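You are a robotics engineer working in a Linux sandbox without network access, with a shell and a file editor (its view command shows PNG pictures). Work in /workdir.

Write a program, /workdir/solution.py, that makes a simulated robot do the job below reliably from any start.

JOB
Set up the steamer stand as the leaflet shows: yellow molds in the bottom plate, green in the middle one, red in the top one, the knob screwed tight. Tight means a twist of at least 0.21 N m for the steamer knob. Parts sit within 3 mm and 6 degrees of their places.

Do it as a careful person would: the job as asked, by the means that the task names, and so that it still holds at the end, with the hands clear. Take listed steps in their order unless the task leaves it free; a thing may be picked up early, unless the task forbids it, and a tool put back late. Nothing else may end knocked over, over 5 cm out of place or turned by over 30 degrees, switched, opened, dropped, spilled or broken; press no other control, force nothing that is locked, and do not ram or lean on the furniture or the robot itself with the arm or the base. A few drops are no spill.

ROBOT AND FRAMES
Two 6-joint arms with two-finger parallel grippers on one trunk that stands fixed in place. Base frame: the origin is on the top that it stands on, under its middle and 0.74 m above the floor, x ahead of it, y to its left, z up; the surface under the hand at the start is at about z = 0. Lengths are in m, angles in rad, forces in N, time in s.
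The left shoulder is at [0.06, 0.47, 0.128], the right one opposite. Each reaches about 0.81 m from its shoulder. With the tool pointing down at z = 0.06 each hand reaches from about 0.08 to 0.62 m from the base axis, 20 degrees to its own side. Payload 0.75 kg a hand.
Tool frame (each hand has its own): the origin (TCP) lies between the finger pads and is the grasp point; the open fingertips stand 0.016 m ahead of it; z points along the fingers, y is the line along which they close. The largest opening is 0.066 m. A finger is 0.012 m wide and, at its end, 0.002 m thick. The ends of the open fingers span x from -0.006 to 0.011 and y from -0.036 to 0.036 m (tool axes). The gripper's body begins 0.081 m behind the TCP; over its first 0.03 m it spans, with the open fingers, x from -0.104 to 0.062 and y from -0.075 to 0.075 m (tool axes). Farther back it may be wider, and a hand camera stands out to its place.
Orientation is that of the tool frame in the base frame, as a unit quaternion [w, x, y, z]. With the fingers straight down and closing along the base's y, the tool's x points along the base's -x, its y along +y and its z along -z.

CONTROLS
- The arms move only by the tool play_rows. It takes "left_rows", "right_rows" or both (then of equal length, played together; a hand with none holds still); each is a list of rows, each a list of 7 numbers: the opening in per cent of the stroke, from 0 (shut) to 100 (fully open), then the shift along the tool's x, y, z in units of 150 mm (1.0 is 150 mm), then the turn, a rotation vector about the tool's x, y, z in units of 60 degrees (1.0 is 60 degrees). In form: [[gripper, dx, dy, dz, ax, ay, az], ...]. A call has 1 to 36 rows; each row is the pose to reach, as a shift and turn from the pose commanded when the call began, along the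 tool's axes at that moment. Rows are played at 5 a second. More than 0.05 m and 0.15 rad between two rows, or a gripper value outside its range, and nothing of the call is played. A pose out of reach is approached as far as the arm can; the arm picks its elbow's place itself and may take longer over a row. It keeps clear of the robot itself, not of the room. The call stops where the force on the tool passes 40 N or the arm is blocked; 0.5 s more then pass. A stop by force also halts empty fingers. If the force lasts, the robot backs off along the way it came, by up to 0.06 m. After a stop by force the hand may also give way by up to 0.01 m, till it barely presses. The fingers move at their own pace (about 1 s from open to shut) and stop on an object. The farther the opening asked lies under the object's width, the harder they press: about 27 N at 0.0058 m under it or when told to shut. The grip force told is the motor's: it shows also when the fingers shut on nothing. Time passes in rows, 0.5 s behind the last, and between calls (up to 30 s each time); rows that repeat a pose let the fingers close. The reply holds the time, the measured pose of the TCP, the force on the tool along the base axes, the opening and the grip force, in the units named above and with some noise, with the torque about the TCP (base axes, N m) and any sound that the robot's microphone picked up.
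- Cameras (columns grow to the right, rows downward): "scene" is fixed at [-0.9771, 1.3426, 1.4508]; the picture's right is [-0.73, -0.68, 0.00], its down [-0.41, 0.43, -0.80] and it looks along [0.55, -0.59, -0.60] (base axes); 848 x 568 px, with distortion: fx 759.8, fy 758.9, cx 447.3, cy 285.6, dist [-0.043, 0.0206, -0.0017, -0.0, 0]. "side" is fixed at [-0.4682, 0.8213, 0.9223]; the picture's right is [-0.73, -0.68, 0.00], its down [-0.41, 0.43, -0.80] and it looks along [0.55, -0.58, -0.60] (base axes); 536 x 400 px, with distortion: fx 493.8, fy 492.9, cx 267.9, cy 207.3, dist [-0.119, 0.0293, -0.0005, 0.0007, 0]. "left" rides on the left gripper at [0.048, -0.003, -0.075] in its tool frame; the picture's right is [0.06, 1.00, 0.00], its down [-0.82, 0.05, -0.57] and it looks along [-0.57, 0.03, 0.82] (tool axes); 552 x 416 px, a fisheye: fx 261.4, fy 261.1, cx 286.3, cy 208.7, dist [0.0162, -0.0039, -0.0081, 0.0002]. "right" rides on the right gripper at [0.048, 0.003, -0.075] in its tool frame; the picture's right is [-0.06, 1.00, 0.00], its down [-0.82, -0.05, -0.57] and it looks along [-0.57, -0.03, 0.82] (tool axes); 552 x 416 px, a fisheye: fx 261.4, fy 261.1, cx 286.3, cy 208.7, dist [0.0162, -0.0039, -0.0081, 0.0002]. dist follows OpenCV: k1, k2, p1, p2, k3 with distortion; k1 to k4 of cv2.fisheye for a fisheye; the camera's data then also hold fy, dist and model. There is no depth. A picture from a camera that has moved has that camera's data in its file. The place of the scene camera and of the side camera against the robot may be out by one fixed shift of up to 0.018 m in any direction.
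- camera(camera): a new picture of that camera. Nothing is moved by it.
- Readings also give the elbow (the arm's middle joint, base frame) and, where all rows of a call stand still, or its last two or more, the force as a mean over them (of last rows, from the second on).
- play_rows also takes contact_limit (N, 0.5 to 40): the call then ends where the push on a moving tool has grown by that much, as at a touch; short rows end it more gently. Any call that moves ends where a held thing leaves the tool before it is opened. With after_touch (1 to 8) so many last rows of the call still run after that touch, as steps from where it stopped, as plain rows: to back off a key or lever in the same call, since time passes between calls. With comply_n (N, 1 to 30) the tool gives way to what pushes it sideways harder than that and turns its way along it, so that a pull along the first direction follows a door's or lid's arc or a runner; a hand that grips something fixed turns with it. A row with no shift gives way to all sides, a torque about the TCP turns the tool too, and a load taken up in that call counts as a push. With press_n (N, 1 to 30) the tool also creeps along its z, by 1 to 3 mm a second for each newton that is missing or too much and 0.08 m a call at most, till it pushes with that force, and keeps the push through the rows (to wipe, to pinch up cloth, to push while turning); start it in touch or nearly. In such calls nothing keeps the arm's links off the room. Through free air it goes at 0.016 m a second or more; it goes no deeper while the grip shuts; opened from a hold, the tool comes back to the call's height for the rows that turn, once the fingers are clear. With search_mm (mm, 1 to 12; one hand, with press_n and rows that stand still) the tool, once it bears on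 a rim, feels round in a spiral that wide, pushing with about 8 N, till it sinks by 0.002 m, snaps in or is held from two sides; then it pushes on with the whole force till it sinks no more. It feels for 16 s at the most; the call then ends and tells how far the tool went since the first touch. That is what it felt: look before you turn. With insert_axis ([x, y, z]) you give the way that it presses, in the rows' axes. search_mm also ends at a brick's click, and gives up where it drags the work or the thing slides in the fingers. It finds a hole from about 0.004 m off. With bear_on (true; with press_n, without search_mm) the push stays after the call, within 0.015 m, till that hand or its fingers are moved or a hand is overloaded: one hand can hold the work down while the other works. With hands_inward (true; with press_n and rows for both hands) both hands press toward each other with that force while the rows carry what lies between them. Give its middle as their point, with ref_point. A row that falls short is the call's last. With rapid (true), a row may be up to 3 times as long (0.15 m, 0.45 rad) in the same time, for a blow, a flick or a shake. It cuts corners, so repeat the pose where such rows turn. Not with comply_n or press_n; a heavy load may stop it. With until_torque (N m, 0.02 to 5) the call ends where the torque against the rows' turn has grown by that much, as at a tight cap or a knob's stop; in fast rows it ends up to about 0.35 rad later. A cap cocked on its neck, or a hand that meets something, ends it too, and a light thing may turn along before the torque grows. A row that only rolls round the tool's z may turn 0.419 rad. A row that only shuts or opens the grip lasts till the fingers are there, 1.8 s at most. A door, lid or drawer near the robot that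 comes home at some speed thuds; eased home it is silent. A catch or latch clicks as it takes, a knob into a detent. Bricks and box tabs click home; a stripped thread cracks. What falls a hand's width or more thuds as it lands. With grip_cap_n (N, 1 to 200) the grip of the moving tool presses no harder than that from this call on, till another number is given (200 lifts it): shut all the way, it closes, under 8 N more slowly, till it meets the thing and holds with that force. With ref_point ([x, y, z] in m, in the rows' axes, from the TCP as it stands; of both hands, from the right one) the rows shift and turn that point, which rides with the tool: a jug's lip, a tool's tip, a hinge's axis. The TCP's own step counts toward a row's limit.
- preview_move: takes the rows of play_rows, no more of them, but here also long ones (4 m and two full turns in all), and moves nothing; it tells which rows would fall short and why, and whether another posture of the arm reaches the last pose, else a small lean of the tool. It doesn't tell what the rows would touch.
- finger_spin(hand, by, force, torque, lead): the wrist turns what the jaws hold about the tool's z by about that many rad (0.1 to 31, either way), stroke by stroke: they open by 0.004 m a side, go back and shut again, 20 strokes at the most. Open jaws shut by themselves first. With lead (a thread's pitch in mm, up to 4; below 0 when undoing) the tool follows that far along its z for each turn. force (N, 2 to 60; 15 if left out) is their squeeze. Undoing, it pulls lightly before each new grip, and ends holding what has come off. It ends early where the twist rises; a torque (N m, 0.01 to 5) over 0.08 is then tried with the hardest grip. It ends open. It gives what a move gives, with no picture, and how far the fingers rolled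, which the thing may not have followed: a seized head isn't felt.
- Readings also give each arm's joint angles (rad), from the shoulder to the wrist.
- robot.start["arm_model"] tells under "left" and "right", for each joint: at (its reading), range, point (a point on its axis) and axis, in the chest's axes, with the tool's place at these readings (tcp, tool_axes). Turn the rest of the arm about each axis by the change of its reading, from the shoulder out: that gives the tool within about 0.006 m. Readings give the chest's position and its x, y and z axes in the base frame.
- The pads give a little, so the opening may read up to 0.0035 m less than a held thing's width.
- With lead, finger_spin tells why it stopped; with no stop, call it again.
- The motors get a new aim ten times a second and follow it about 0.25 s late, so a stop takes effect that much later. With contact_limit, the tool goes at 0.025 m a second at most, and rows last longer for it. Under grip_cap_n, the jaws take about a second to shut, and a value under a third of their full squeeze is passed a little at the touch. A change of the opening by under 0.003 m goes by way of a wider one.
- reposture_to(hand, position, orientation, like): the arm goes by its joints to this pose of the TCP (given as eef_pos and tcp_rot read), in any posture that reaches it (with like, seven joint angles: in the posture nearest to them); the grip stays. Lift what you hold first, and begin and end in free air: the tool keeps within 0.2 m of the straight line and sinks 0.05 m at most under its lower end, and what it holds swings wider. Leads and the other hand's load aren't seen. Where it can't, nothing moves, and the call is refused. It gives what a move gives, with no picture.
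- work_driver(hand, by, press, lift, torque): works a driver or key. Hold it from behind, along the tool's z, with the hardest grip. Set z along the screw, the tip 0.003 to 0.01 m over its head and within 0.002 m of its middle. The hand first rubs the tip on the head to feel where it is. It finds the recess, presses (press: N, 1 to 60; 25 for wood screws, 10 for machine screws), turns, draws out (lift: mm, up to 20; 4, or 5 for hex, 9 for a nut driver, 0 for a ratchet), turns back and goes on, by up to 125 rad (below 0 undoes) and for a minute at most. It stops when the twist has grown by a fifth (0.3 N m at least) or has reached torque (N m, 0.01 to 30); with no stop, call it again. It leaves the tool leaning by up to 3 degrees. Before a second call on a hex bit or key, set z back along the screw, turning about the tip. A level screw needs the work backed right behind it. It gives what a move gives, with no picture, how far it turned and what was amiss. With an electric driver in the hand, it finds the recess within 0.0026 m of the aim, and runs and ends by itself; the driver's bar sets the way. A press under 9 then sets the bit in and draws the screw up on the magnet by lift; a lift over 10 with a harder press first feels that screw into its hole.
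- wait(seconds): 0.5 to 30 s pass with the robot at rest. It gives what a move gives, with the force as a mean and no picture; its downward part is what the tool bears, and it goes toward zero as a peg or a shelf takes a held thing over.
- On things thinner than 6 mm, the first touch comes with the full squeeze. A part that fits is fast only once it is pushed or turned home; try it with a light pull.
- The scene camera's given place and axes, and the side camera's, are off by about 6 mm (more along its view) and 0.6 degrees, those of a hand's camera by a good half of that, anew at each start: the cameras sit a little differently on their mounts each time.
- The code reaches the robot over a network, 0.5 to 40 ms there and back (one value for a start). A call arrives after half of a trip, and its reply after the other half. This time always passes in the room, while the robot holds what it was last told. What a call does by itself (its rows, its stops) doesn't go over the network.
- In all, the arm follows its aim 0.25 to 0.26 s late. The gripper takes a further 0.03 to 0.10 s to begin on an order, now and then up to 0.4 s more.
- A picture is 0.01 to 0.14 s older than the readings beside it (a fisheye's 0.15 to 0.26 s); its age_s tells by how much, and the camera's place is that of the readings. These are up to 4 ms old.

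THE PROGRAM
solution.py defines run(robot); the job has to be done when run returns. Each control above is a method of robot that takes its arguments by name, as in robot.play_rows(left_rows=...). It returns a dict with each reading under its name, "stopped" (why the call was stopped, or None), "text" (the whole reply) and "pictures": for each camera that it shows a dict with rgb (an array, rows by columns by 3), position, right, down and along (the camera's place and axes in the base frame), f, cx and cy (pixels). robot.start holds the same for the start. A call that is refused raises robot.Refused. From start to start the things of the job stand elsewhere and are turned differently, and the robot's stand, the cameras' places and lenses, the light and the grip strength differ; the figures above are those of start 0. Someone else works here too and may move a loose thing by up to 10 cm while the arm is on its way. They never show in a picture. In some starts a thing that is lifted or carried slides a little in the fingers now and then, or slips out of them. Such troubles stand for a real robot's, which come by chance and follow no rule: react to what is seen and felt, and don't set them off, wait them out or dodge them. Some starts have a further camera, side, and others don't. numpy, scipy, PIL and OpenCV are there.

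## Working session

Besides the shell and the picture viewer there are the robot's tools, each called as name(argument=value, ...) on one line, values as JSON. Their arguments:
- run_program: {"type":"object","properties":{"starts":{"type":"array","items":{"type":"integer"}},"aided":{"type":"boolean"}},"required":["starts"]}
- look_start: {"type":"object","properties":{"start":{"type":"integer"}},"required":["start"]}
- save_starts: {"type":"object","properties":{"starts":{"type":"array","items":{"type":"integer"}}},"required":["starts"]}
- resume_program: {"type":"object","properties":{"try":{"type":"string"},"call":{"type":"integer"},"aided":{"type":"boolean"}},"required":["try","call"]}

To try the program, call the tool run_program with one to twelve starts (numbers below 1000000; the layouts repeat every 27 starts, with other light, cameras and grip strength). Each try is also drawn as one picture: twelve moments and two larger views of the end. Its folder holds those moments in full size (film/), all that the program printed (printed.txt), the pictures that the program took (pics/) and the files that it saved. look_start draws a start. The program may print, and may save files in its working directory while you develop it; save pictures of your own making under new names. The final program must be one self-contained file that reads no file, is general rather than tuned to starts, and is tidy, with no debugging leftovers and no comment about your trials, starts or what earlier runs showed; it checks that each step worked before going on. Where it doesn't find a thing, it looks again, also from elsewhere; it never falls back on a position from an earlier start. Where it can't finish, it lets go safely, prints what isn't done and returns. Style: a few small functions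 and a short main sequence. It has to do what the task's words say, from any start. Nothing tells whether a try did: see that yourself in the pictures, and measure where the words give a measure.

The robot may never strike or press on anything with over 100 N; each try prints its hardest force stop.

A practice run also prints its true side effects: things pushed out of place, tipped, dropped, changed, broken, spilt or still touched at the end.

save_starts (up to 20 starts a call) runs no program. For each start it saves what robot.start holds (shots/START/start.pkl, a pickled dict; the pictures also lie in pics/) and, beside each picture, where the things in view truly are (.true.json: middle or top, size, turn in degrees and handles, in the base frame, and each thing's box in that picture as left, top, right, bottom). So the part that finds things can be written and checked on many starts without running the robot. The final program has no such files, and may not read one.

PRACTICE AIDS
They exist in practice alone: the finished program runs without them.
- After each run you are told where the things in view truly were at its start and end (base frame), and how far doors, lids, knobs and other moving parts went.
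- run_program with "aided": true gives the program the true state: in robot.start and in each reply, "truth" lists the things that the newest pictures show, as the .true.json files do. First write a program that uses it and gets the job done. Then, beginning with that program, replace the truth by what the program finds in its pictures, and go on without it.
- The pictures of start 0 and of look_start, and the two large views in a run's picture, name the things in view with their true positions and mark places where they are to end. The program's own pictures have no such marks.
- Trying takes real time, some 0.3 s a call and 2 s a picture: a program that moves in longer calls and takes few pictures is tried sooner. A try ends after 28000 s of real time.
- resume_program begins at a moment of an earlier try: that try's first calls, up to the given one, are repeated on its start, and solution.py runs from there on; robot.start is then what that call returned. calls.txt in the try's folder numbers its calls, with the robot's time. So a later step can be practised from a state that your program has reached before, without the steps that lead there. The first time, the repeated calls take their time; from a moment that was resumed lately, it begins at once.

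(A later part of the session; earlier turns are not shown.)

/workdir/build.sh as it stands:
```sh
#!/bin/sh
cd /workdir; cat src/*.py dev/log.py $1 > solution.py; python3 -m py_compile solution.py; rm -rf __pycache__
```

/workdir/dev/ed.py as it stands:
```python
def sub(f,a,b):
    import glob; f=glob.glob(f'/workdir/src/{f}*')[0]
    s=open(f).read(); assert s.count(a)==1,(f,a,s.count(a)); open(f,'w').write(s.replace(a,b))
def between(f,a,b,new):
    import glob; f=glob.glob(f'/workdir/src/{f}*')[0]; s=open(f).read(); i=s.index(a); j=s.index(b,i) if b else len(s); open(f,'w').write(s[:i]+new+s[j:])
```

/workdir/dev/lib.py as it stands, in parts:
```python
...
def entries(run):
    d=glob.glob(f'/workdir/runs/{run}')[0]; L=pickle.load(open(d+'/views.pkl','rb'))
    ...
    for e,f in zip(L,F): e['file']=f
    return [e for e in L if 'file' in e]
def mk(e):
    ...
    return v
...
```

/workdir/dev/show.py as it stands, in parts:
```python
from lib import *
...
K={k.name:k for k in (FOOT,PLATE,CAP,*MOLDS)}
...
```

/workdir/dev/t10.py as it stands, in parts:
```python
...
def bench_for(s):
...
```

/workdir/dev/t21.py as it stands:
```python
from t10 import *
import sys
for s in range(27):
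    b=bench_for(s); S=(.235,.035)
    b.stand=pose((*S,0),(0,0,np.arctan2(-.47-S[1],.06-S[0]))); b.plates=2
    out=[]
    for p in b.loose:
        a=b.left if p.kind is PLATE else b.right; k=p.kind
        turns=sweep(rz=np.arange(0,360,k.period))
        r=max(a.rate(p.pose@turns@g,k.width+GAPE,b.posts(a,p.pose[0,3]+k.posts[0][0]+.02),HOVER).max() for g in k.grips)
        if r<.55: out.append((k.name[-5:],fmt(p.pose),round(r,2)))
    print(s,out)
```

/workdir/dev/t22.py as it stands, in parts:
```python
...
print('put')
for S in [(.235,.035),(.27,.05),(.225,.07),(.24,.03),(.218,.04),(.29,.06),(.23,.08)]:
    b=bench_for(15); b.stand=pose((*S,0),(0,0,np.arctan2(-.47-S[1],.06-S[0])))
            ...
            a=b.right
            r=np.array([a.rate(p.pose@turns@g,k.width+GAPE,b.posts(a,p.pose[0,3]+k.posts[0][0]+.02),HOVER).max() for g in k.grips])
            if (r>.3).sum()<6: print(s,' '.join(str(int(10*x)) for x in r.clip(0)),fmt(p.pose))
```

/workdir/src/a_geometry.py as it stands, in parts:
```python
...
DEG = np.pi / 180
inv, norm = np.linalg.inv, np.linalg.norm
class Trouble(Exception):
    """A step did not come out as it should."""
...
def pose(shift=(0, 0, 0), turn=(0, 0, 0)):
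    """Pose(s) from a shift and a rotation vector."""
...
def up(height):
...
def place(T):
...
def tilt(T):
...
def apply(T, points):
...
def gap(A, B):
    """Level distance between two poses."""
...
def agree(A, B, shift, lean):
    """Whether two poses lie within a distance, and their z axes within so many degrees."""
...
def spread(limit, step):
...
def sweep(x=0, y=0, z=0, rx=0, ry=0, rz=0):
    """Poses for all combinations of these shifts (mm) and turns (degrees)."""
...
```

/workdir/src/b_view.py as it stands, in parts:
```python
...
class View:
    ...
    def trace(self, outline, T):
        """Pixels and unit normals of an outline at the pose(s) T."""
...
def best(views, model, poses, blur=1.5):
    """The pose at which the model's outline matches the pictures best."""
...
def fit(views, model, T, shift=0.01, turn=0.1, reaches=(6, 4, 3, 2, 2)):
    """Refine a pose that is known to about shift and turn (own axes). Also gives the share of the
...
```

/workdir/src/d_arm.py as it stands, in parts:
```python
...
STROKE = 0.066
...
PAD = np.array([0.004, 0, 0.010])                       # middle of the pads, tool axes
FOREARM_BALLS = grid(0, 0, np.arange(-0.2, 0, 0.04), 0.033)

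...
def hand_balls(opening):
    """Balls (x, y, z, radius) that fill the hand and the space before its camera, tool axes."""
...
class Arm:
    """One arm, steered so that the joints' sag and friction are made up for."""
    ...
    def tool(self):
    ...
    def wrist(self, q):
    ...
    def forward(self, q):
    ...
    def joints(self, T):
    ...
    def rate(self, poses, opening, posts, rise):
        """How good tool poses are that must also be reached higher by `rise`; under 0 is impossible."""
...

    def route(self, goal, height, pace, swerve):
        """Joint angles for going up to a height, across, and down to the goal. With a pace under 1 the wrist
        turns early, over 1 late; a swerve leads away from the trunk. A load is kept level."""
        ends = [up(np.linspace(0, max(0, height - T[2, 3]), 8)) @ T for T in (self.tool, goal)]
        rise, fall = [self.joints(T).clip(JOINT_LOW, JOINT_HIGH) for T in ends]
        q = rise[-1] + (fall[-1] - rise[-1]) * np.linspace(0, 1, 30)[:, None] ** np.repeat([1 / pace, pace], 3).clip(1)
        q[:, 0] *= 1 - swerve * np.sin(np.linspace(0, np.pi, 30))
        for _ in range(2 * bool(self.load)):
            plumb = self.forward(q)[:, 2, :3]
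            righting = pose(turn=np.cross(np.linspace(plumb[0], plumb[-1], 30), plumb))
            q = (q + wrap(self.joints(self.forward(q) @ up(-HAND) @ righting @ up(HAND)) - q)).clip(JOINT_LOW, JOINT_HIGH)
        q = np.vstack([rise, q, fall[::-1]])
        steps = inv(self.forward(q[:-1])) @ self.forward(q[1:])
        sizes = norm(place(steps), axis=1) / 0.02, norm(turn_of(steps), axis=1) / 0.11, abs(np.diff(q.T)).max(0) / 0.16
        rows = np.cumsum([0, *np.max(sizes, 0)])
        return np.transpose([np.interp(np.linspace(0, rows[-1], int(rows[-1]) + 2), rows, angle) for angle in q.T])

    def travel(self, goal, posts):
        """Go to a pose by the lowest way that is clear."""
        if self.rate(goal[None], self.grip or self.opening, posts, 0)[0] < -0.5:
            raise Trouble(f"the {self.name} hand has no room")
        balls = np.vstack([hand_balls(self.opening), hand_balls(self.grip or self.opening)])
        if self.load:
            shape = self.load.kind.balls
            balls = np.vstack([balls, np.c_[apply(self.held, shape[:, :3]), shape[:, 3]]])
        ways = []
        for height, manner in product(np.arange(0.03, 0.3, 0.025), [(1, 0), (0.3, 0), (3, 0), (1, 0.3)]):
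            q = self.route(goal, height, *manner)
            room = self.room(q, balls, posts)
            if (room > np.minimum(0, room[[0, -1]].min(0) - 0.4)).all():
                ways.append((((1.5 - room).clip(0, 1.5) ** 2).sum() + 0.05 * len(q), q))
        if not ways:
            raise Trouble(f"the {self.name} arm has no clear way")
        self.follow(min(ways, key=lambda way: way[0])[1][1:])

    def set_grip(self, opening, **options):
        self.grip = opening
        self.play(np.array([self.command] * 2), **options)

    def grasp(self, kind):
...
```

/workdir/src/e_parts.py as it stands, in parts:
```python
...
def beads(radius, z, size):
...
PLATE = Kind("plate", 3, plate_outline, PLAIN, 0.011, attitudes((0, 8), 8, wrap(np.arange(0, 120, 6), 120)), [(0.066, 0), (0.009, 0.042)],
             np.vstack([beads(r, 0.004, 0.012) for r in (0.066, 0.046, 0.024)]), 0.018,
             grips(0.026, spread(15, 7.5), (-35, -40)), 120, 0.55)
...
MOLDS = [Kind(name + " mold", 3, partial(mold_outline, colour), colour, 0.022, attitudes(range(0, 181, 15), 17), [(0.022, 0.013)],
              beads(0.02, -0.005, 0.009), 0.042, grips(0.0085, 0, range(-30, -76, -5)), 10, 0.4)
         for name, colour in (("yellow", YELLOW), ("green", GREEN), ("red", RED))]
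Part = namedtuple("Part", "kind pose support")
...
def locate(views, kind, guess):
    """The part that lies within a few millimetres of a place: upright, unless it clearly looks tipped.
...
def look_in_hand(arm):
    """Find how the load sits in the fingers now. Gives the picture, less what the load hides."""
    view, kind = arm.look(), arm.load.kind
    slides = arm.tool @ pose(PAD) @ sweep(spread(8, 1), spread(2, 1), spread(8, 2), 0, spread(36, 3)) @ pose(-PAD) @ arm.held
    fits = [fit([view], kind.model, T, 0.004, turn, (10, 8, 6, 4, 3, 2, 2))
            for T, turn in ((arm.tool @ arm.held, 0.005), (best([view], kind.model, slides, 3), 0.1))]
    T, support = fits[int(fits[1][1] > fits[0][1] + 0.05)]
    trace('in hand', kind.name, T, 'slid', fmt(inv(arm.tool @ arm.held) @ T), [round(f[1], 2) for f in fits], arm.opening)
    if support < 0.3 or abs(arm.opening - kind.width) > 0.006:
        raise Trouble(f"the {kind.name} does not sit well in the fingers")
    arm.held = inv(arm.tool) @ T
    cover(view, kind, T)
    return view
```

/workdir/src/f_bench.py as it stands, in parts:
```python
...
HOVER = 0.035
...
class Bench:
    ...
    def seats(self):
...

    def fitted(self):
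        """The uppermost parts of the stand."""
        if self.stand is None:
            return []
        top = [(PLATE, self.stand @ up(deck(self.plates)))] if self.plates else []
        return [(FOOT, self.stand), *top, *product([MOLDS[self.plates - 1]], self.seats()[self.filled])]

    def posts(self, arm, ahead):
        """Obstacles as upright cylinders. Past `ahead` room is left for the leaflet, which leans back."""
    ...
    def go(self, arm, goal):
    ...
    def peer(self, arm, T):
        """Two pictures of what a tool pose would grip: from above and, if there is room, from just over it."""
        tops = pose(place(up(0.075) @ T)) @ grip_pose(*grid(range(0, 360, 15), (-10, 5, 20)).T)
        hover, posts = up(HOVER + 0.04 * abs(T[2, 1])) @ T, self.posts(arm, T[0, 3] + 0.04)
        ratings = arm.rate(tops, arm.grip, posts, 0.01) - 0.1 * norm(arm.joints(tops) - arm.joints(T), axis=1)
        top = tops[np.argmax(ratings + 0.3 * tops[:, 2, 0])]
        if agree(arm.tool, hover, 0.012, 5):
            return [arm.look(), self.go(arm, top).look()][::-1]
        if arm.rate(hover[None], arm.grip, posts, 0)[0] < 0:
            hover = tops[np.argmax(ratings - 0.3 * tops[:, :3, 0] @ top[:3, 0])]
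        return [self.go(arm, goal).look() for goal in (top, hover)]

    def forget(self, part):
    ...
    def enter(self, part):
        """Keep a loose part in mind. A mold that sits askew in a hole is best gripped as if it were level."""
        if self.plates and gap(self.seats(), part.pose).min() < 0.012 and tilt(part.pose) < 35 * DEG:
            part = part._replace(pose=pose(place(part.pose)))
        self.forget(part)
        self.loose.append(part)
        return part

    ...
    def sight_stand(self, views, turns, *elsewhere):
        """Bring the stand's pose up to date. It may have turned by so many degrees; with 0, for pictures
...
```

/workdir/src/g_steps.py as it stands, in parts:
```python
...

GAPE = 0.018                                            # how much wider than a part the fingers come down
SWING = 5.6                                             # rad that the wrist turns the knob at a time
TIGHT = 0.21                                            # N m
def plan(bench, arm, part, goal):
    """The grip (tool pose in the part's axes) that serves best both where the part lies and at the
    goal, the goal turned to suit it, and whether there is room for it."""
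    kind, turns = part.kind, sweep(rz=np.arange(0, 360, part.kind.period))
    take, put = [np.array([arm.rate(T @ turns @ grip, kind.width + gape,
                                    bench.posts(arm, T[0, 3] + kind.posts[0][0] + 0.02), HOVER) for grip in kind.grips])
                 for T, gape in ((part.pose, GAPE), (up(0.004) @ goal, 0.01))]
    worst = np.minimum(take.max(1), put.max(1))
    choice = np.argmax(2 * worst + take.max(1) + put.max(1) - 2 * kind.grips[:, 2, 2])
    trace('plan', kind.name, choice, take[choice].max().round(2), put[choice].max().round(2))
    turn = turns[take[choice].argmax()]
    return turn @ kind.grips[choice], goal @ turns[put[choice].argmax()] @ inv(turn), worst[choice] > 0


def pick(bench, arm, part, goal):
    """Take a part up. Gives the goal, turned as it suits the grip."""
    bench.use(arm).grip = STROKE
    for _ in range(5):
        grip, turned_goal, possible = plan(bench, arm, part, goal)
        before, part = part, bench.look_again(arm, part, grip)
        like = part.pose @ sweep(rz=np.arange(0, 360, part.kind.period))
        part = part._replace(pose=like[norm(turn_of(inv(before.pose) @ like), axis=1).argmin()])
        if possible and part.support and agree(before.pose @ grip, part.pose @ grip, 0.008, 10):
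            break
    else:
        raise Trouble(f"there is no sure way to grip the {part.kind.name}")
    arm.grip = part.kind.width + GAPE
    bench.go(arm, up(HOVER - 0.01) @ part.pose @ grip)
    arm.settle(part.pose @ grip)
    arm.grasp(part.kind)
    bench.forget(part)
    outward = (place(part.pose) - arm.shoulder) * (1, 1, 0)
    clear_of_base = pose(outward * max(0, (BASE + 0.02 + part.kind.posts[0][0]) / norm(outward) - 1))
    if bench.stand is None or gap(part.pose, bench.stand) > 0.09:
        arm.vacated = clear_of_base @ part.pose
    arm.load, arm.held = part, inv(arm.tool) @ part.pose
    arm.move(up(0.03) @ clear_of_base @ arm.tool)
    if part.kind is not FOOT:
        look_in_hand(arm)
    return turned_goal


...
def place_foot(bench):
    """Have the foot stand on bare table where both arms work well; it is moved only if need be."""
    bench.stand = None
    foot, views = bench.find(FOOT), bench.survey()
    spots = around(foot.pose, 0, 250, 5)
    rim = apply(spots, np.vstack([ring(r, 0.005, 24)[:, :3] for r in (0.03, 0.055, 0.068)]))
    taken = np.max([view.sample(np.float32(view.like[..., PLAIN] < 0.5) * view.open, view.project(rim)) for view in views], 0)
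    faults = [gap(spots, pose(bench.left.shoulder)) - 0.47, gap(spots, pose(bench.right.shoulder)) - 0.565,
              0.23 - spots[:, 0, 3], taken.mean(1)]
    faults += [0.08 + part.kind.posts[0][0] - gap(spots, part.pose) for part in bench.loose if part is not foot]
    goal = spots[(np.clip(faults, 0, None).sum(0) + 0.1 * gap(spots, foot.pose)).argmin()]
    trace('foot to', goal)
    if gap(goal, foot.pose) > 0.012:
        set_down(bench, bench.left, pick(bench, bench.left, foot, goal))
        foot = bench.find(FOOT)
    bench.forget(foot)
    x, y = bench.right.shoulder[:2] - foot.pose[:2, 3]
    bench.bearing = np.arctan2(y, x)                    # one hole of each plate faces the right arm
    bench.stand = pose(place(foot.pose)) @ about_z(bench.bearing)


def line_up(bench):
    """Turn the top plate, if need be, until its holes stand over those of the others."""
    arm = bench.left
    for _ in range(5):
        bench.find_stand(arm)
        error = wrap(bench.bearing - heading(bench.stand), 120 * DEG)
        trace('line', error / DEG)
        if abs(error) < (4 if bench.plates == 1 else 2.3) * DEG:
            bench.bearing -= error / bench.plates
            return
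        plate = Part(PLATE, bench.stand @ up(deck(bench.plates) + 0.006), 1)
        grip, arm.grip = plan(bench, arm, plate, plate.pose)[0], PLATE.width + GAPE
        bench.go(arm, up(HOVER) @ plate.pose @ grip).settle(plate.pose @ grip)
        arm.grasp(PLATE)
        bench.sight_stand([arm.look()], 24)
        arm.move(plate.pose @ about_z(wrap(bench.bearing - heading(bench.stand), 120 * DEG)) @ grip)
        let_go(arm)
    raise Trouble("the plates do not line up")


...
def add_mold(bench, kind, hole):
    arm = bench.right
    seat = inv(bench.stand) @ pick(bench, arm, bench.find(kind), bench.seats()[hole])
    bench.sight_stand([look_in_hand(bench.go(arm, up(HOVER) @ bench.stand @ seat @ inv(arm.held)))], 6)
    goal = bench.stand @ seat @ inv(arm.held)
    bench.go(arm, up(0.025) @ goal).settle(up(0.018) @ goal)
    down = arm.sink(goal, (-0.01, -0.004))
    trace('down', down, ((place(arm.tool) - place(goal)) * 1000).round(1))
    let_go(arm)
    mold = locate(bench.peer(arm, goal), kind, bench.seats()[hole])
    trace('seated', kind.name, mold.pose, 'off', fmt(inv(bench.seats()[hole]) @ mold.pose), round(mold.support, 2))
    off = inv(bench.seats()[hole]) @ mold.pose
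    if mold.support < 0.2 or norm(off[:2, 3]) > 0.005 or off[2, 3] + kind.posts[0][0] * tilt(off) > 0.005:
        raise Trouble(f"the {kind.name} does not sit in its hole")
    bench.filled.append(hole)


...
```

```bash
cd /workdir/dev && python3 - <<'E'
from ed import *
between('d_','    def route(self','        rise, fall =','''    def route(self, goal, height, pace, swerve, slant):
        """Joint angles for going up to a height, across, and down to the goal. With a pace under 1 the wrist
        turns early, over 1 late; a swerve leads away from the trunk; a slant shifts the upper end of the leg
        that is farther from the shoulder. A load is kept level."""
        far = max(self.tool, goal, key=lambda T: gap(T, pose(self.shoulder)))
        tops = [(*np.multiply(slant, gap(T, far) == 0), max(0, height - T[2, 3])) for T in (self.tool, goal)]
        ends = [pose(np.linspace(0, top, 8)) @ T for top, T in zip(tops, (self.tool, goal))]
''')
sub('d_','[(1, 0), (0.3, 0), (3, 0), (1, 0.3)]):','MANNERS):')
sub('d_','''FOREARM_BALLS =''','''MANNERS = [(1, 0, (0, 0)), (0.3, 0, (0, 0)), (3, 0, (0, 0)), (1, 0.3, (0, 0)),      # see Arm.route
           *product((1, 0.3), [0], [(-0.02, -0.01), (-0.03, -0.03), (-0.045, -0.03)])]
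FOREARM_BALLS =''')
sub('d_','(1.5 - room).clip(0, 1.5)','(2 - room).clip(0, 2)')
sub('e_','beads(0.02, -0.005, 0.009)','np.vstack([beads(0.019, -0.005, 0.009), beads(0.023, 0.005, 0.009)])')
E
cd ..; ./build.sh; cd dev; cat > t34.py <<'E'
from t10 import *
import sys
def follow(self,q): self.q=np.vstack([self.angles,q]); self.angles=q[-1]; LEG.append(meas(self))
Arm.follow=follow; Arm.look=lambda s:0
rng=np.random.default_rng(0)
def meas(A):
    q=np.array([np.interp(np.arange(0,len(A.q)-1,.25),np.arange(len(A.q)),a) for a in A.q.T]).T
    balls=hand_balls(A.opening)
    if A.load: sh=np.vstack([beads(.022,.011,.002),beads(.022,.002,.002),beads(.016,-.009,.004)]); balls=np.vstack([balls,np.c_[apply(A.held,sh[:,:3]),sh[:,3]]])
    pts=apply(A.forward(q),balls[:,:3]); rod=np.hypot((norm(pts[...,:2]-S,axis=-1)-.004).clip(0),(pts[...,2]-.181).clip(0))-balls[:,3]
    tr=min((norm(pts[...,:2],axis=-1)-balls[:,3]).min(),(norm(apply(A.wrist(q),FOREARM_BALLS[:,:3])[...,:2],axis=-1)-.033).min())-.035
    return rod.min()*1000,tr*1000,q[:,2].min()*100
for S in eval(sys.argv[1]):
  for hole in (2,1):
    R=[]; bad=[]; t0=time.time()
    for s in range(0,27,2):
        b=bench_for(s); a=b.right; b.plates=1+s%3; b.filled=[2,1,0][:2-hole]
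        b.stand=pose((*S,0),(0,0,np.arctan2(-.47-S[1],.06-S[0])+rng.normal()*.06))
        b.loose=[p for p in b.loose if gap(p.pose,b.stand)>.13]
        M=[p for p in b.loose if p.kind is MOLDS[0] and tilt(p.pose)<.1]; p=M[rng.integers(len(M))]
        grip,goal,ok=plan(b,a,p,b.seats()[hole]); LEG=[]
        a.angles=a.joints(up(.03)@p.pose@grip); b.forget(p); a.load,a.held,a.opening,a.grip=p,inv(grip),.042,0
        try:
            b.go(a,up(HOVER)@goal@grip); a.load=None; a.opening=a.grip=.054
            b.peer(a,goal@grip); a.grip=STROKE; b.peer(a,M[0].pose@plan(b,a,M[0],b.seats()[0])[0]); R.append(np.ravel(LEG[:3]))
        except Trouble as e: bad.append((s,b.plates,len(LEG),str(e)[-8:]))
    print(S,hole,'min',np.min(R,0).round(),'med',np.median(R,0).round(),bad,round(time.time()-t0))
E
python3 t34.py "[(.225,.07),(.232,.035),(.245,.06)]" & python3 t34.py "[(.25,.04),(.27,.05),(.28,.06)]"; wait
```

```text
(0.225, 0.07) 2 min [ 3.  3. 47.  6. 19. 70.  6. 34. 70.] med [10. 12. 59. 10. 25. 74. 10. 90. 77.] [(16, 2, 0, 'lear way')] 79
(0.225, 0.07) 1 min [11. 79. 58.  6. 91. 56.  5. 42. 63.] med [ 15. 199.  85.  10. 109.  73.  13.  91.  76.] [] 84
(0.232, 0.035) 2 min [13. 21. 59. 10. 21. 92.  3. 26. 88.] med [ 13.  34.  77.  10.  34.  98.  16. 102.  95.] [] 68
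(0.232, 0.035) 1 min [ 11. 188.  85.  10.  90.  83.   4.  28.  83.] med [ 15. 202. 102.  10.  99.  90.  15.  90. 103.] [] 70
(0.245, 0.06) 2 min [ 2. 14. 47.  6. 25. 72.  5. 37. 61.] med [ 13.  31.  56.  10.  31.  77.  11. 104.  80.] [] 72
(0.245, 0.06) 1 min [ 13. 113.  79.  10. 107.  69.   3.  26.  55.] med [ 15. 212.  87.  10. 113.  77.  13. 104.  81.] [] 65
(0.25, 0.04) 2 min [ 9. 32. 48. 10. 32. 80.  6. 28. 74.] med [ 13.  49.  58.  10.  49.  85.  14. 114.  85.] [] 79
(0.25, 0.04) 1 min [  7.  79.  81.  10. 108.  78.   3.  26.  78.] med [ 14. 219.  94.  10. 117.  89.  14. 108.  97.] [] 83
(0.27, 0.05) 2 min [12. 32. 48.  9. 48. 67.  3. 28. 62.] med [ 14.  43.  69.  10.  53.  77.  14. 127.  80.] [] 70
(0.27, 0.05) 1 min [ 11. 116.  68.   6. 129.  71.   5.  23.  70.] med [ 13. 214.  84.  10. 137.  79.  13. 124.  81.] [] 75
(0.28, 0.06) 2 min [11. 33. 47.  6. 39. 58.  6. 27. 57.] med [ 13.  44.  67.  10.  51.  63.  15. 133.  64.] [] 70
(0.28, 0.06) 1 min [ 11. 101.  71.   6. 140.  58.   4.  36.  58.] med [ 14. 241.  84.  10. 164.  62.  10. 124.  64.] [] 69
```

```bash
cd /workdir/dev && python3 - <<'E'
from ed import *
between('d_','        ways = []\n','    def set_grip','''        ways = []
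        for height, manner in product(np.arange(0.03, 0.3, 0.025), MANNERS):
            q = self.route(goal, height, *manner)
            room = self.room(np.vstack([q[[0, -1]], q, (q[1:] + q[:-1]) / 2]), balls, posts + SLACK)
            if (room > np.minimum(0, room[:2].min(0) - 0.4)).all():
                risk = (np.exp(3 - 3 * room) - np.exp(3 - 3 * room[:2].min(0).clip(0.5))).clip(0).sum()
                ways.append((risk + 0.05 * len(q), q))
                if risk < 0.2:
                    break
        if not ways:
            raise Trouble(f"the {self.name} arm has no clear way")
        self.follow(min(ways, key=lambda way: way[0])[1][1:])

''')
sub('d_','''FOREARM_BALLS =''','''SLACK = np.array([0, 0, 0.003, 0.003])                  # by which obstacles are taken larger in passing
FOREARM_BALLS =''')
sub('f_','ratings = arm.rate(tops, arm.grip, posts, 0.01)','ratings = arm.rate(tops, arm.grip, posts + 2 * SLACK, 0.01)')
sub('g_','''pose(bench.left.shoulder)) - 0.47, gap(spots, pose(bench.right.shoulder)) - 0.565,
              0.23 -''','''pose(bench.left.shoulder)) - 0.473, gap(spots, pose(bench.right.shoulder)) - 0.553,
              0.24 -''')
E
cd ..; ./build.sh; cd dev; python3 t34.py "[(.225,.07),(.232,.035),(.245,.06),(.23,.058)]" & python3 t34.py "[(.25,.04),(.27,.05),(.28,.06)]"; wait
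```

```text
(0.25, 0.04) 2 min [ 9. 32. 48. 10. 32. 80.  9. 40. 71.] med [ 13.  49.  58.  10.  49.  84.  15. 122.  82.] [] 46
(0.25, 0.04) 1 min [ 13.  79.  84.  10. 108.  78.  12.  45.  78.] med [ 15. 219.  93.  10. 117.  83.  20. 108.  91.] [] 23
(0.27, 0.05) 2 min [12. 33. 48. 10. 48. 67.  9. 40. 51.] med [ 14.  45.  59.  10.  53.  77.  16. 128.  76.] [] 47
(0.27, 0.05) 1 min [ 11. 116.  78.   6. 129.  70.  10.  42.  70.] med [ 13. 210.  85.  10. 137.  79.  17. 127.  80.] [] 34
(0.28, 0.06) 2 min [11. 32. 47.  6. 48. 58.  9. 39. 47.] med [ 13.  48.  56.  10.  60.  63.  18. 133.  61.] [] 44
(0.28, 0.06) 1 min [ 11. 101.  67.   6. 140.  58.  10.  42.  48.] med [ 13. 241.  84.  10. 148.  68.  17. 122.  64.] [] 29
(0.225, 0.07) 2 min [ 7. 10. 47.  6. 19. 66.  7. 34. 54.] med [12. 12. 48. 10. 25. 73. 14. 92. 72.] [(16, 2, 0, 'lear way')] 49
(0.225, 0.07) 1 min [13. 79. 71.  6. 91. 63. 14. 40. 63.] med [ 15. 199.  84.  10. 109.  70.  17.  91.  73.] [] 22
(0.232, 0.035) 2 min [13. 21. 59. 10. 21. 92.  8. 40. 88.] med [ 13.  34.  78.  10.  34.  96.  15. 102.  93.] [] 45
(0.232, 0.035) 1 min [ 13. 188.  85.  10.  90.  83.  16.  42.  83.] med [ 15. 202. 102.  10.  99.  89.  22.  91.  95.] [] 24
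(0.245, 0.06) 2 min [ 9. 14. 47.  6. 25. 67.  8. 37. 55.] med [ 13.  30.  59.  10.  31.  76.  14. 109.  77.] [] 37
(0.245, 0.06) 1 min [ 13. 113.  79.  10. 107.  69.  13.  42.  63.] med [ 15. 212.  87.  10. 113.  77.  19. 107.  75.] [] 20
(0.23, 0.058) 2 min [10.  9. 48.  6. 18. 70. 11. 36. 65.] med [ 12.  30.  62.  10.  31.  76.  16. 106.  74.] [] 36
(0.23, 0.058) 1 min [13. 79. 82. 10. 92. 75. 15. 42. 75.] med [ 15. 201.  91.  10.  98.  82.  18.  93.  84.] [] 20
```

```bash
cd /workdir/dev && python3 - <<'E'
from ed import *
sub('f_','(-10, 5, 20)).T)','range(-40, 21, 15)).T)')
sub('f_','''    def fitted(self):''','''    def bears(self, part):
        return self.stand is not None and gap(part.pose, self.stand) < 0.09

    def gape(self, part):
        """The opening with which the fingers come down on a part; there is little room beside the hub."""
        return part.kind.width + (0.009 if self.bears(part) and part.kind is not PLATE else 0.018)

    def fitted(self):''')
sub('g_','''GAPE = 0.018                                            # how much wider than a part the fingers come down
''','')
between('g_','    take, put = [np','    worst =','''    take, put = [np.array([arm.rate(T @ turns @ grip, opening, bench.posts(arm, T[0, 3] + kind.posts[0][0] + 0.02), HOVER)
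                           for grip in kind.grips])
                 for T, opening in ((part.pose, bench.gape(part)), (up(0.004) @ goal, kind.width + 0.01))]
''')
sub('g_','arm.grip = part.kind.width + GAPE','arm.grip = bench.gape(part)')
sub('g_','PLATE.width + GAPE','bench.gape(plate)')
sub('g_','if bench.stand is None or gap(part.pose, bench.stand) > 0.09:','if not bench.bears(part):')
E
cd ..; ./build.sh; cd dev; sed -i 's/k.width+GAPE/k.width+.018/; s/GAPE/.018/' t21.py t22.py t23.py; sed -i 's/(.235,.035),(.27,.05),(.225,.07),(.24,.03)/(.24,.033),(.27,.05),(.23,.057),(.25,.04)/' t20.py; (python3 t23.py; python3 t32.py ) 2>&1 | cut -c1-150 & python3 t20.py 1 2>&1 | cut -c1-200; wait
```

```text
8 [0.391, 0.038] True 2 [2, 2, 2, 2]
9 [0.319, -0.005] True 2 [2, 2, 2, 2, 2, 2]
10 [0.349, -0.003] True 2 [2, 2, 2, 2, 2, 2]
12 [0.407, -0.057] True 2 [2, 2, 2, 2, 2]
13 [0.388, 0.033] True 2 [2, 2, 2, 2]
16 [0.358, -0.009] True 2 [2, 2, 2, 2, 2]
17 [0.319, 0.012] True 2 [2, 2, 2, 2, 2]
19 [0.381, 0.074] True 2 [2, 2, 2, 2]
22 [0.344, 0.046] True 2 [2, 2, 2, 2]
23 [0.357, -0.031] True 2 [2, 2, 2, 2]
0 [0.223, 0.068] True 2 [2, 2, 2, 2]
15 [0.158, 0.048] True 2 [2, 2, 2, 2, 2]
(0.2257, 0.0686) 1 [np.False_, np.True_, np.True_]
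(0.2257, 0.0686) 2 [np.False_, np.True_, np.True_]
(0.2257, 0.0686) 3 [np.True_, np.True_, np.True_]
(0.27, 0.05) 1 [np.False_, np.True_, np.True_]
(0.27, 0.05) 2 [np.False_, np.True_, np.True_]
(0.27, 0.05) 3 [np.True_, np.True_, np.True_]
(0.232, 0.035) 1 [np.False_, np.True_, np.True_]
(0.232, 0.035) 2 [np.False_, np.True_, np.True_]
(0.232, 0.035) 3 [np.True_, np.True_, np.True_]
(0.28, 0.045) 1 [np.False_, np.True_, np.True_]
(0.28, 0.045) 2 [np.False_, np.True_, np.True_]
(0.28, 0.045) 3 [np.True_, np.True_, np.True_]
0 plate 0/1 fetch True [-0.21  0.   28.    0.11  0.16] 27 [0.06 0.47 0.12 0.19] [ 0.   1.6 -0.8] [ 0.4 -0.2  2.4 -0.3  1.4  2.7] [-0.3  1.4  2.7]
0 plate 0/1 True [-1.16  0.07 31.    0.09  0.16] 0 [0.06 0.47 0.12 0.19] [-0.3  1.4  2.7] [ 0.4 -0.2  2.4 -0.4  1.4  2.6] [ 0.3  0.9 -0.5]
9 plate 0/2 True [-1.18  0.09 32.    0.11  0.16] 0 [0.06 0.47 0.12 0.19] [-0.2  1.5  2.9] [-0.  -0.1  2.3 -0.2  1.6  2.9] [ 0.4  1.  -0.8]
10 plate 0/2 True [-1.81  0.04 36.    0.11  0.09] 0 [0.06 0.47 0.12 0.19] [ 0.2  1.5 -2.9] [-0.4 -0.1  2.3  0.2  1.5 -2.8] [ 0.1  0.9 -0.2]
Traceback (most recent call last):
  File "/workdir/dev/t20.py", line 12, in leg
    try: b.go(a,goal); q=a.q
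         ~~~~^^^^^^^^
  File "/workdir/src/f_bench.py", line 51, in go
    arm.travel(goal, self.posts(arm, max(arm.tool[0, 3], goal[0, 3]) + margin))
    ~~~~~~~~~~^^^^^^^^^^^^^^^^^^^^^^^^^^^^^^^^^^^^^^^^^^^^^^^^^^^^^^^^^^^^^^^^^
  File "/workdir/src/d_arm.py", line 178, in travel
    raise Trouble(f"the {self.name} hand has no room")
lib.Trouble: the right hand has no room

During handling of the above exception, another exception occurred:

Traceback (most recent call last):
  File "/workdir/dev/t20.py", line 32, in <module>
    leg(b,a,up(HOVER if p.kind is MOLDS[0] else .02)@goal@grip,tag); a.load=None
    ~~~^^^^^^^^^^^^^^^^^^^^^^^^^^^^^^^^^^^^^^^^^^^^^^^^^^^^^^^^^^^^
  File "/workdir/dev/t20.py", line 13, in leg
    except Trouble: ok=False; q=a.route(goal,.25,1,0); a.angles=q[-1]
                                ~~~~~~~^^^^^^^^^^^^^^
TypeError: Arm.route() missing 1 required positional argument: 'slant'
```

```bash
cd /workdir/dev && python3 - <<'E'
from ed import *
between('f_','''        """Keep a loose part in mind.''','        self.forget(part)\n        self.loose.append(part)','''        """Keep a loose part in mind. A mold that sits askew in a hole is best gripped as if it were level."""
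        for seat in self.seats() if self.plates else []:
            if gap(seat, part.pose) < 0.008 and tilt(part.pose) < 35 * DEG:
                part = part._replace(pose=up(0.002) @ seat)
''')
sub('g_','''    mold = locate(bench.peer(arm, goal), kind, bench.seats()[hole])
''','''    views = bench.peer(arm, goal)
    bench.sight_stand(views, 12)
    mold = locate(views, kind, bench.seats()[hole])
''')
E
cd ..; ./build.sh; cd dev; sed -i 's/a.route(goal,.25,1,0)/a.route(goal,.25,1,0,(0,0))/; s/try: b.go(a,goal)/try: a.grip=a.opening; b.go(a,goal)/' t20.py; (python3 t32.py | cut -d' ' -f4- | sort | uniq -c; cat > t35.py <<'E'
from t10 import *
import glob,sys,re
for d in sorted(glob.glob(f'../runs/{sys.argv[1]}')):
    run=d.split('/')[-1]; E=entries(run); b=bench_for(0); out=[]
    for l in open(d+'/trace.txt'):
        i=int(l.split()[0]) if l[0].isdigit() else 0
        if ' stand ' in l and 'TROUBLE' not in l: b.filled=eval(re.findall(r'\[[0-9, ]*\]',l)[-1]); b.plates=int(l.split()[2]); b.stand=[m[2] for m in E[i]['marks'] if m[0]=='stand'][-1]
        if ' seated ' in l:
            T=[m[2] for m in E[i]['marks'] if m[0]=='seated'][0]; hole=gap(b.seats(),T).argmin(); o=[]
            for k in (0,1):
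                if k:
                    try: b.sight_stand([mk(E[i]),mk(E[i-1])],12)
                    except Trouble: o.append('LOST')
                off=inv(b.seats()[hole])@T; o.append(f'{norm(off[:2,3])*1e3:.0f},{(off[2,3]+.022*tilt(off))*1e3:.0f}')
            out.append('>'.join(o))
    print(run,*out)
E
python3 t35.py '025*') 2>&1 | cut -c1-150 & python3 t20.py 1 2>&1 | cut -c1-200; wait
```

```text
     12 [np.True_, np.True_, np.True_]
025_start0 1,1>1,0 2,6>3,6 1,0>1,1 1,-0>1,0 0,1>1,0 2,-1>2,0 1,-0>1,0
025_start1 2,2>3,3 0,1>0,1 0,1>1,2 1,1>1,1 1,-0>1,0 5,5>2,4 4,3>1,2 3,4>1,4 1,-1>1,0 1,1>2,1
025_start11 1,0>1,-0 1,0>1,0 4,1>0,0 0,-0>1,-0 0,0>1,0 1,0>1,0 1,0>0,-0 4,-0>1,0 1,1>0,0
025_start13 2,1>1,-0 1,0>0,1 0,0>0,1 1,1>0,-0 1,-0>1,1 1,1>1,1 1,0>1,-1 1,-1>1,0 1,1>2,2
025_start15 1,1>0,1 1,0>0,0 3,0>3,1 2,2>2,1 0,-0>0,0 0,1>1,1 3,1>2,-0 1,0>1,1 2,1>1,1
025_start37 1,2>1,-0 0,-5>1,-4 1,2>1,1 1,5>1,1 1,1>1,1 0,1>0,1 1,1>0,1 1,1>1,0 1,-0>1,0 1,1>0,2
025_start4 1,1>0,0 0,-0>0,-1 2,0>1,0 1,1>1,0 1,0>2,1 2,1>2,1 2,1>1,0 2,-0>0,-0 1,1>2,0
025_start8 1,1>1,-0 1,1>1,0 1,0>0,0 2,-0>2,-0 1,1>1,0 0,-1>0,0 1,-0>1,-1 0,0>1,1 1,1>0,1
0 plate 0/1 fetch True [-0.21  0.   28.    0.11  0.16] 27 [0.06 0.47 0.12 0.19] [ 0.   1.6 -0.8] [ 0.4 -0.2  2.4 -0.3  1.4  2.7] [-0.3  1.4  2.7]
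0 plate 0/1 True [-1.16  0.07 31.    0.09  0.16] 0 [0.06 0.47 0.12 0.19] [-0.3  1.4  2.7] [ 0.4 -0.2  2.4 -0.4  1.4  2.6] [ 0.3  0.9 -0.5]
9 plate 0/2 True [-1.18  0.09 32.    0.11  0.16] 0 [0.06 0.47 0.12 0.19] [-0.2  1.5  2.9] [-0.  -0.1  2.3 -0.2  1.6  2.9] [ 0.4  1.  -0.8]
10 plate 0/2 True [-1.81  0.04 36.    0.11  0.09] 0 [0.06 0.47 0.12 0.19] [ 0.2  1.5 -2.9] [-0.4 -0.1  2.3  0.2  1.5 -2.8] [ 0.1  0.9 -0.2]
22 plate 0/1 fetch False [-0.49  0.   31.    0.11  0.15] 30 [0.06 0.47 0.12 0.19] [ 0.   1.6 -0.8] [ 0.4 -0.2  2.4 -0.4  1.4  2.6] [-0.4  1.4  2.6]
22 plate 0/1 True [-0.9   0.05 28.    0.08  0.15] 0 [0.06 0.47 0.12 0.19] [-0.4  1.4  2.6] [ 0.4 -0.2  2.4 -0.4  1.4  2.6] [ 0.1  0.9 -0.1]
702 [[-1.81  0.    5.    0.    0.04]
 [ 1.21  0.   11.    0.03  0.07]
 [ 1.86  0.   27.    0.11  0.13]
 [ 5.47  0.34 40.    0.11  0.16]
 [ 5.7  15.65 52.    0.11  0.16]]
```

```bash
cd /workdir/dev && cat > t36.py <<'E'
from t10 import *
from show import K
import glob,sys,re,lib
class Fake: pass
for d in sorted(glob.glob(f'../runs/{sys.argv[1]}')):
    run=d.split('/')[-1]; E=entries(run); out=[]; n=0; t0=time.time()
    for i,e in enumerate(E):
        if e['tag']=='look_in_hand':
            a=Fake(); a.tool,a.held,a.opening,a.load=e['tool'],e['held'],e['opening'],Part(K[e['load']],0,1); a.look=lambda:mk(e)
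            old=[m[2] for m in e['marks'] if m[0]=='in hand'][0]; n+=1
            try: look_in_hand(a)
            except Trouble: out.append(f'{i} FAIL'); continue
            T=a.tool@a.held; tr=min(e['truth'],key=lambda t:norm(t['centre']-place(T))+(t['name'][-4:]!=e['load'][-4:]))
            if not agree(T,old,.002,4) or abs(tilt(T)/DEG-tr['tilt'])>7: out.append(f"{i} {e['load'][:3]} {tilt(old)/DEG:.0f}>{tilt(T)/DEG:.0f} true {tr['tilt']};")
    print(run,n,round((time.time()-t0)/n,1),*out)
E
python3 t36.py '026*1[012]?' & python3 t36.py '025*'; wait
```

```text
026_start108 5 0.5 34 yel 11>34 true 32;
026_start114 30 0.5
026_start124 30 0.4
026_start125 34 0.4
026_start126 33 0.4 77 gre 5>9 true 4;
026_start127 14 0.4
026_start128 32 0.4
026_start129 31 0.4
025_start0 23 0.5 98 FAIL
025_start1 36 0.4
025_start11 30 0.4
025_start13 30 0.4
025_start15 32 0.4 64 FAIL 65 yel 3>3 true 10;
025_start37 38 0.5
025_start4 32 0.4
025_start8 34 0.4
```

```bash
cd /workdir/dev && python3 - <<'E'
from ed import *
between('e_','    slides = arm.tool','    trace(\'in hand\'','''    guesses = [(arm.tool @ arm.held, 0.005)]
    for pivot in (0, -15, 15, -30, 30):
        slides = sweep(spread(8, 1), spread(2, 1), spread(8, 2), 0, pivot + spread(6, 3))
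        guesses.append((best([view], kind.model, arm.tool @ pose(PAD) @ slides @ pose(-PAD) @ arm.held, 3), 0.1))
    fits = [fit([view], kind.model, T, 0.004, turn, (10, 8, 6, 4, 3, 2, 2)) for T, turn in guesses]
    T, support = max(fits, key=lambda result: result[1] - 0.25 * np.sqrt(tilt(inv(guesses[0][0]) @ result[0])))
''')
E
cd ..; ./build.sh; cd dev; python3 t36.py '026*' & python3 t36.py '02[25]*'; wait
```

```text
026_start108 5 0.8 34 yel 11>19 true 32;
026_start114 30 0.6
026_start124 30 0.6
026_start125 34 0.6
026_start126 33 0.6
026_start127 14 0.6
026_start128 32 0.8
026_start129 31 0.7
026_start130 32 0.7
026_start131 30 0.7
026_start133 32 0.7
026_start134 30 0.7
022_start0 18 0.7
022_start12 30 0.6
022_start15 7 0.5
022_start2 30 0.6 39 yel 0>1 true 0;
022_start24 30 0.6
022_start28 32 0.6
022_start37 28 0.7
022_start8 34 0.7
025_start0 23 0.6 98 FAIL
025_start1 36 0.7
025_start11 30 0.7
025_start13 30 0.6
025_start15 32 0.6 64 FAIL 65 yel 3>3 true 10;
025_start37 38 0.6
025_start4 32 0.6
025_start8 34 0.6
```

```bash
cd /workdir/dev && cat > t37.py <<'E'
from t10 import *
from show import K
for run,i in (('026_start108',34),('025_start0',98),('025_start15',64),('022_start37',104),('025_start37',105),('025_start1',66)):
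    e=entries(run)[i]; view=mk(e); kind=K[e['load']]; T0=e['tool']@e['held']; tr=min(e['truth'],key=lambda t:norm(t['centre']-place(T0))+(t['name'][-4:]!=e['load'][-4:]))
    for blur,w,c in ((3,6,15),(2,9,18),(1.5,9,18)):
      o=[]
      for pivot in (0,-c,c,-2*c,2*c):
        slides = sweep(spread(8, 1), spread(2, 1), spread(8, 2), 0, pivot + spread(w, 3))
        G=best([view], kind.model, e['tool'] @ pose(PAD) @ slides @ pose(-PAD) @ e['held'], blur)
        T,s=fit([view],kind.model,G,.004,.1,(10,8,6,4,3,2,2))
        o.append(f'{tilt(G)/DEG:.0f}>{tilt(T)/DEG:.0f}:{s:.2f}')
      print(run,tr['tilt'],blur,*o)
E
python3 t37.py
```

```text
026_start108 32 3 6>8:0.51 21>19:0.62 9>4:0.38 36>35:0.59 33>30:0.33
026_start108 32 2 9>11:0.60 27>34:0.71 9>3:0.39 39>46:0.56 30>30:0.35
026_start108 32 1.5 9>11:0.60 15>13:0.57 9>3:0.39 39>46:0.56 30>30:0.35
025_start0 21 3 6>11:0.17 9>5:0.10 21>23:0.23 24>27:0.12 24>23:0.19
025_start0 21 2 9>12:0.19 9>7:0.14 24>23:0.19 44>44:0.12 33>34:0.27
025_start0 21 1.5 9>10:0.11 9>7:0.14 24>23:0.19 44>44:0.12 33>34:0.27
025_start15 59 3 62>58:0.27 53>49:0.31 74>75:0.29 32>46:0.30 86>81:0.26
025_start15 59 2 62>58:0.27 53>49:0.35 71>67:0.21 32>45:0.29 89>83:0.26
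025_start15 59 1.5 62>58:0.27 53>49:0.35 71>67:0.21 26>34:0.20 89>83:0.26
022_start37 20 3 6>11:0.55 21>23:0.68 9>3:0.36 24>23:0.70 24>27:0.29
022_start37 20 2 6>11:0.55 24>23:0.68 9>3:0.36 39>35:0.36 45>49:0.16
022_start37 20 1.5 6>11:0.55 24>23:0.68 9>3:0.36 39>38:0.36 45>49:0.16
025_start37 9 3 6>9:0.47 9>9:0.14 12>9:0.43 24>27:0.15 33>34:0.15
025_start37 9 2 9>8:0.30 12>10:0.16 12>12:0.29 27>27:0.16 27>28:0.12
025_start37 9 1.5 9>9:0.49 9>8:0.16 12>12:0.29 27>27:0.16 27>28:0.12
025_start1 0 3 8>1:0.60 7>1:0.59 26>32:0.26 27>34:0.24 43>39:0.23
025_start1 0 2 8>1:0.59 7>1:0.59 23>26:0.39 36>34:0.22 49>47:0.09
025_start1 0 1.5 8>1:0.59 7>1:0.59 23>26:0.39 36>34:0.22 49>47:0.09
```

```bash
cd /workdir/dev && python3 - <<'E'
from ed import *
sub('e_','(0, -15, 15, -30, 30)','(0, -18, 18, -30, 30)')
sub('e_','pivot + spread(6, 3)','pivot + spread(9, 3)')
sub('e_','@ arm.held, 3), 0.1))','@ arm.held, 2), 0.1))')
sub('e_','if support < 0.3 or','if support < 0.26 or')
E
cd ..; ./build.sh; cd dev; python3 t36.py '026*' | awk 'NF>3' & python3 t36.py '02[25]*' | awk 'NF>3'; wait
```

```text
026_start108 5 0.8 34 yel 11>34 true 32;
022_start2 30 0.7 39 yel 0>1 true 0;
025_start0 23 0.8 98 FAIL
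025_start15 32 0.6 64 yel 50>49 true 59;
```

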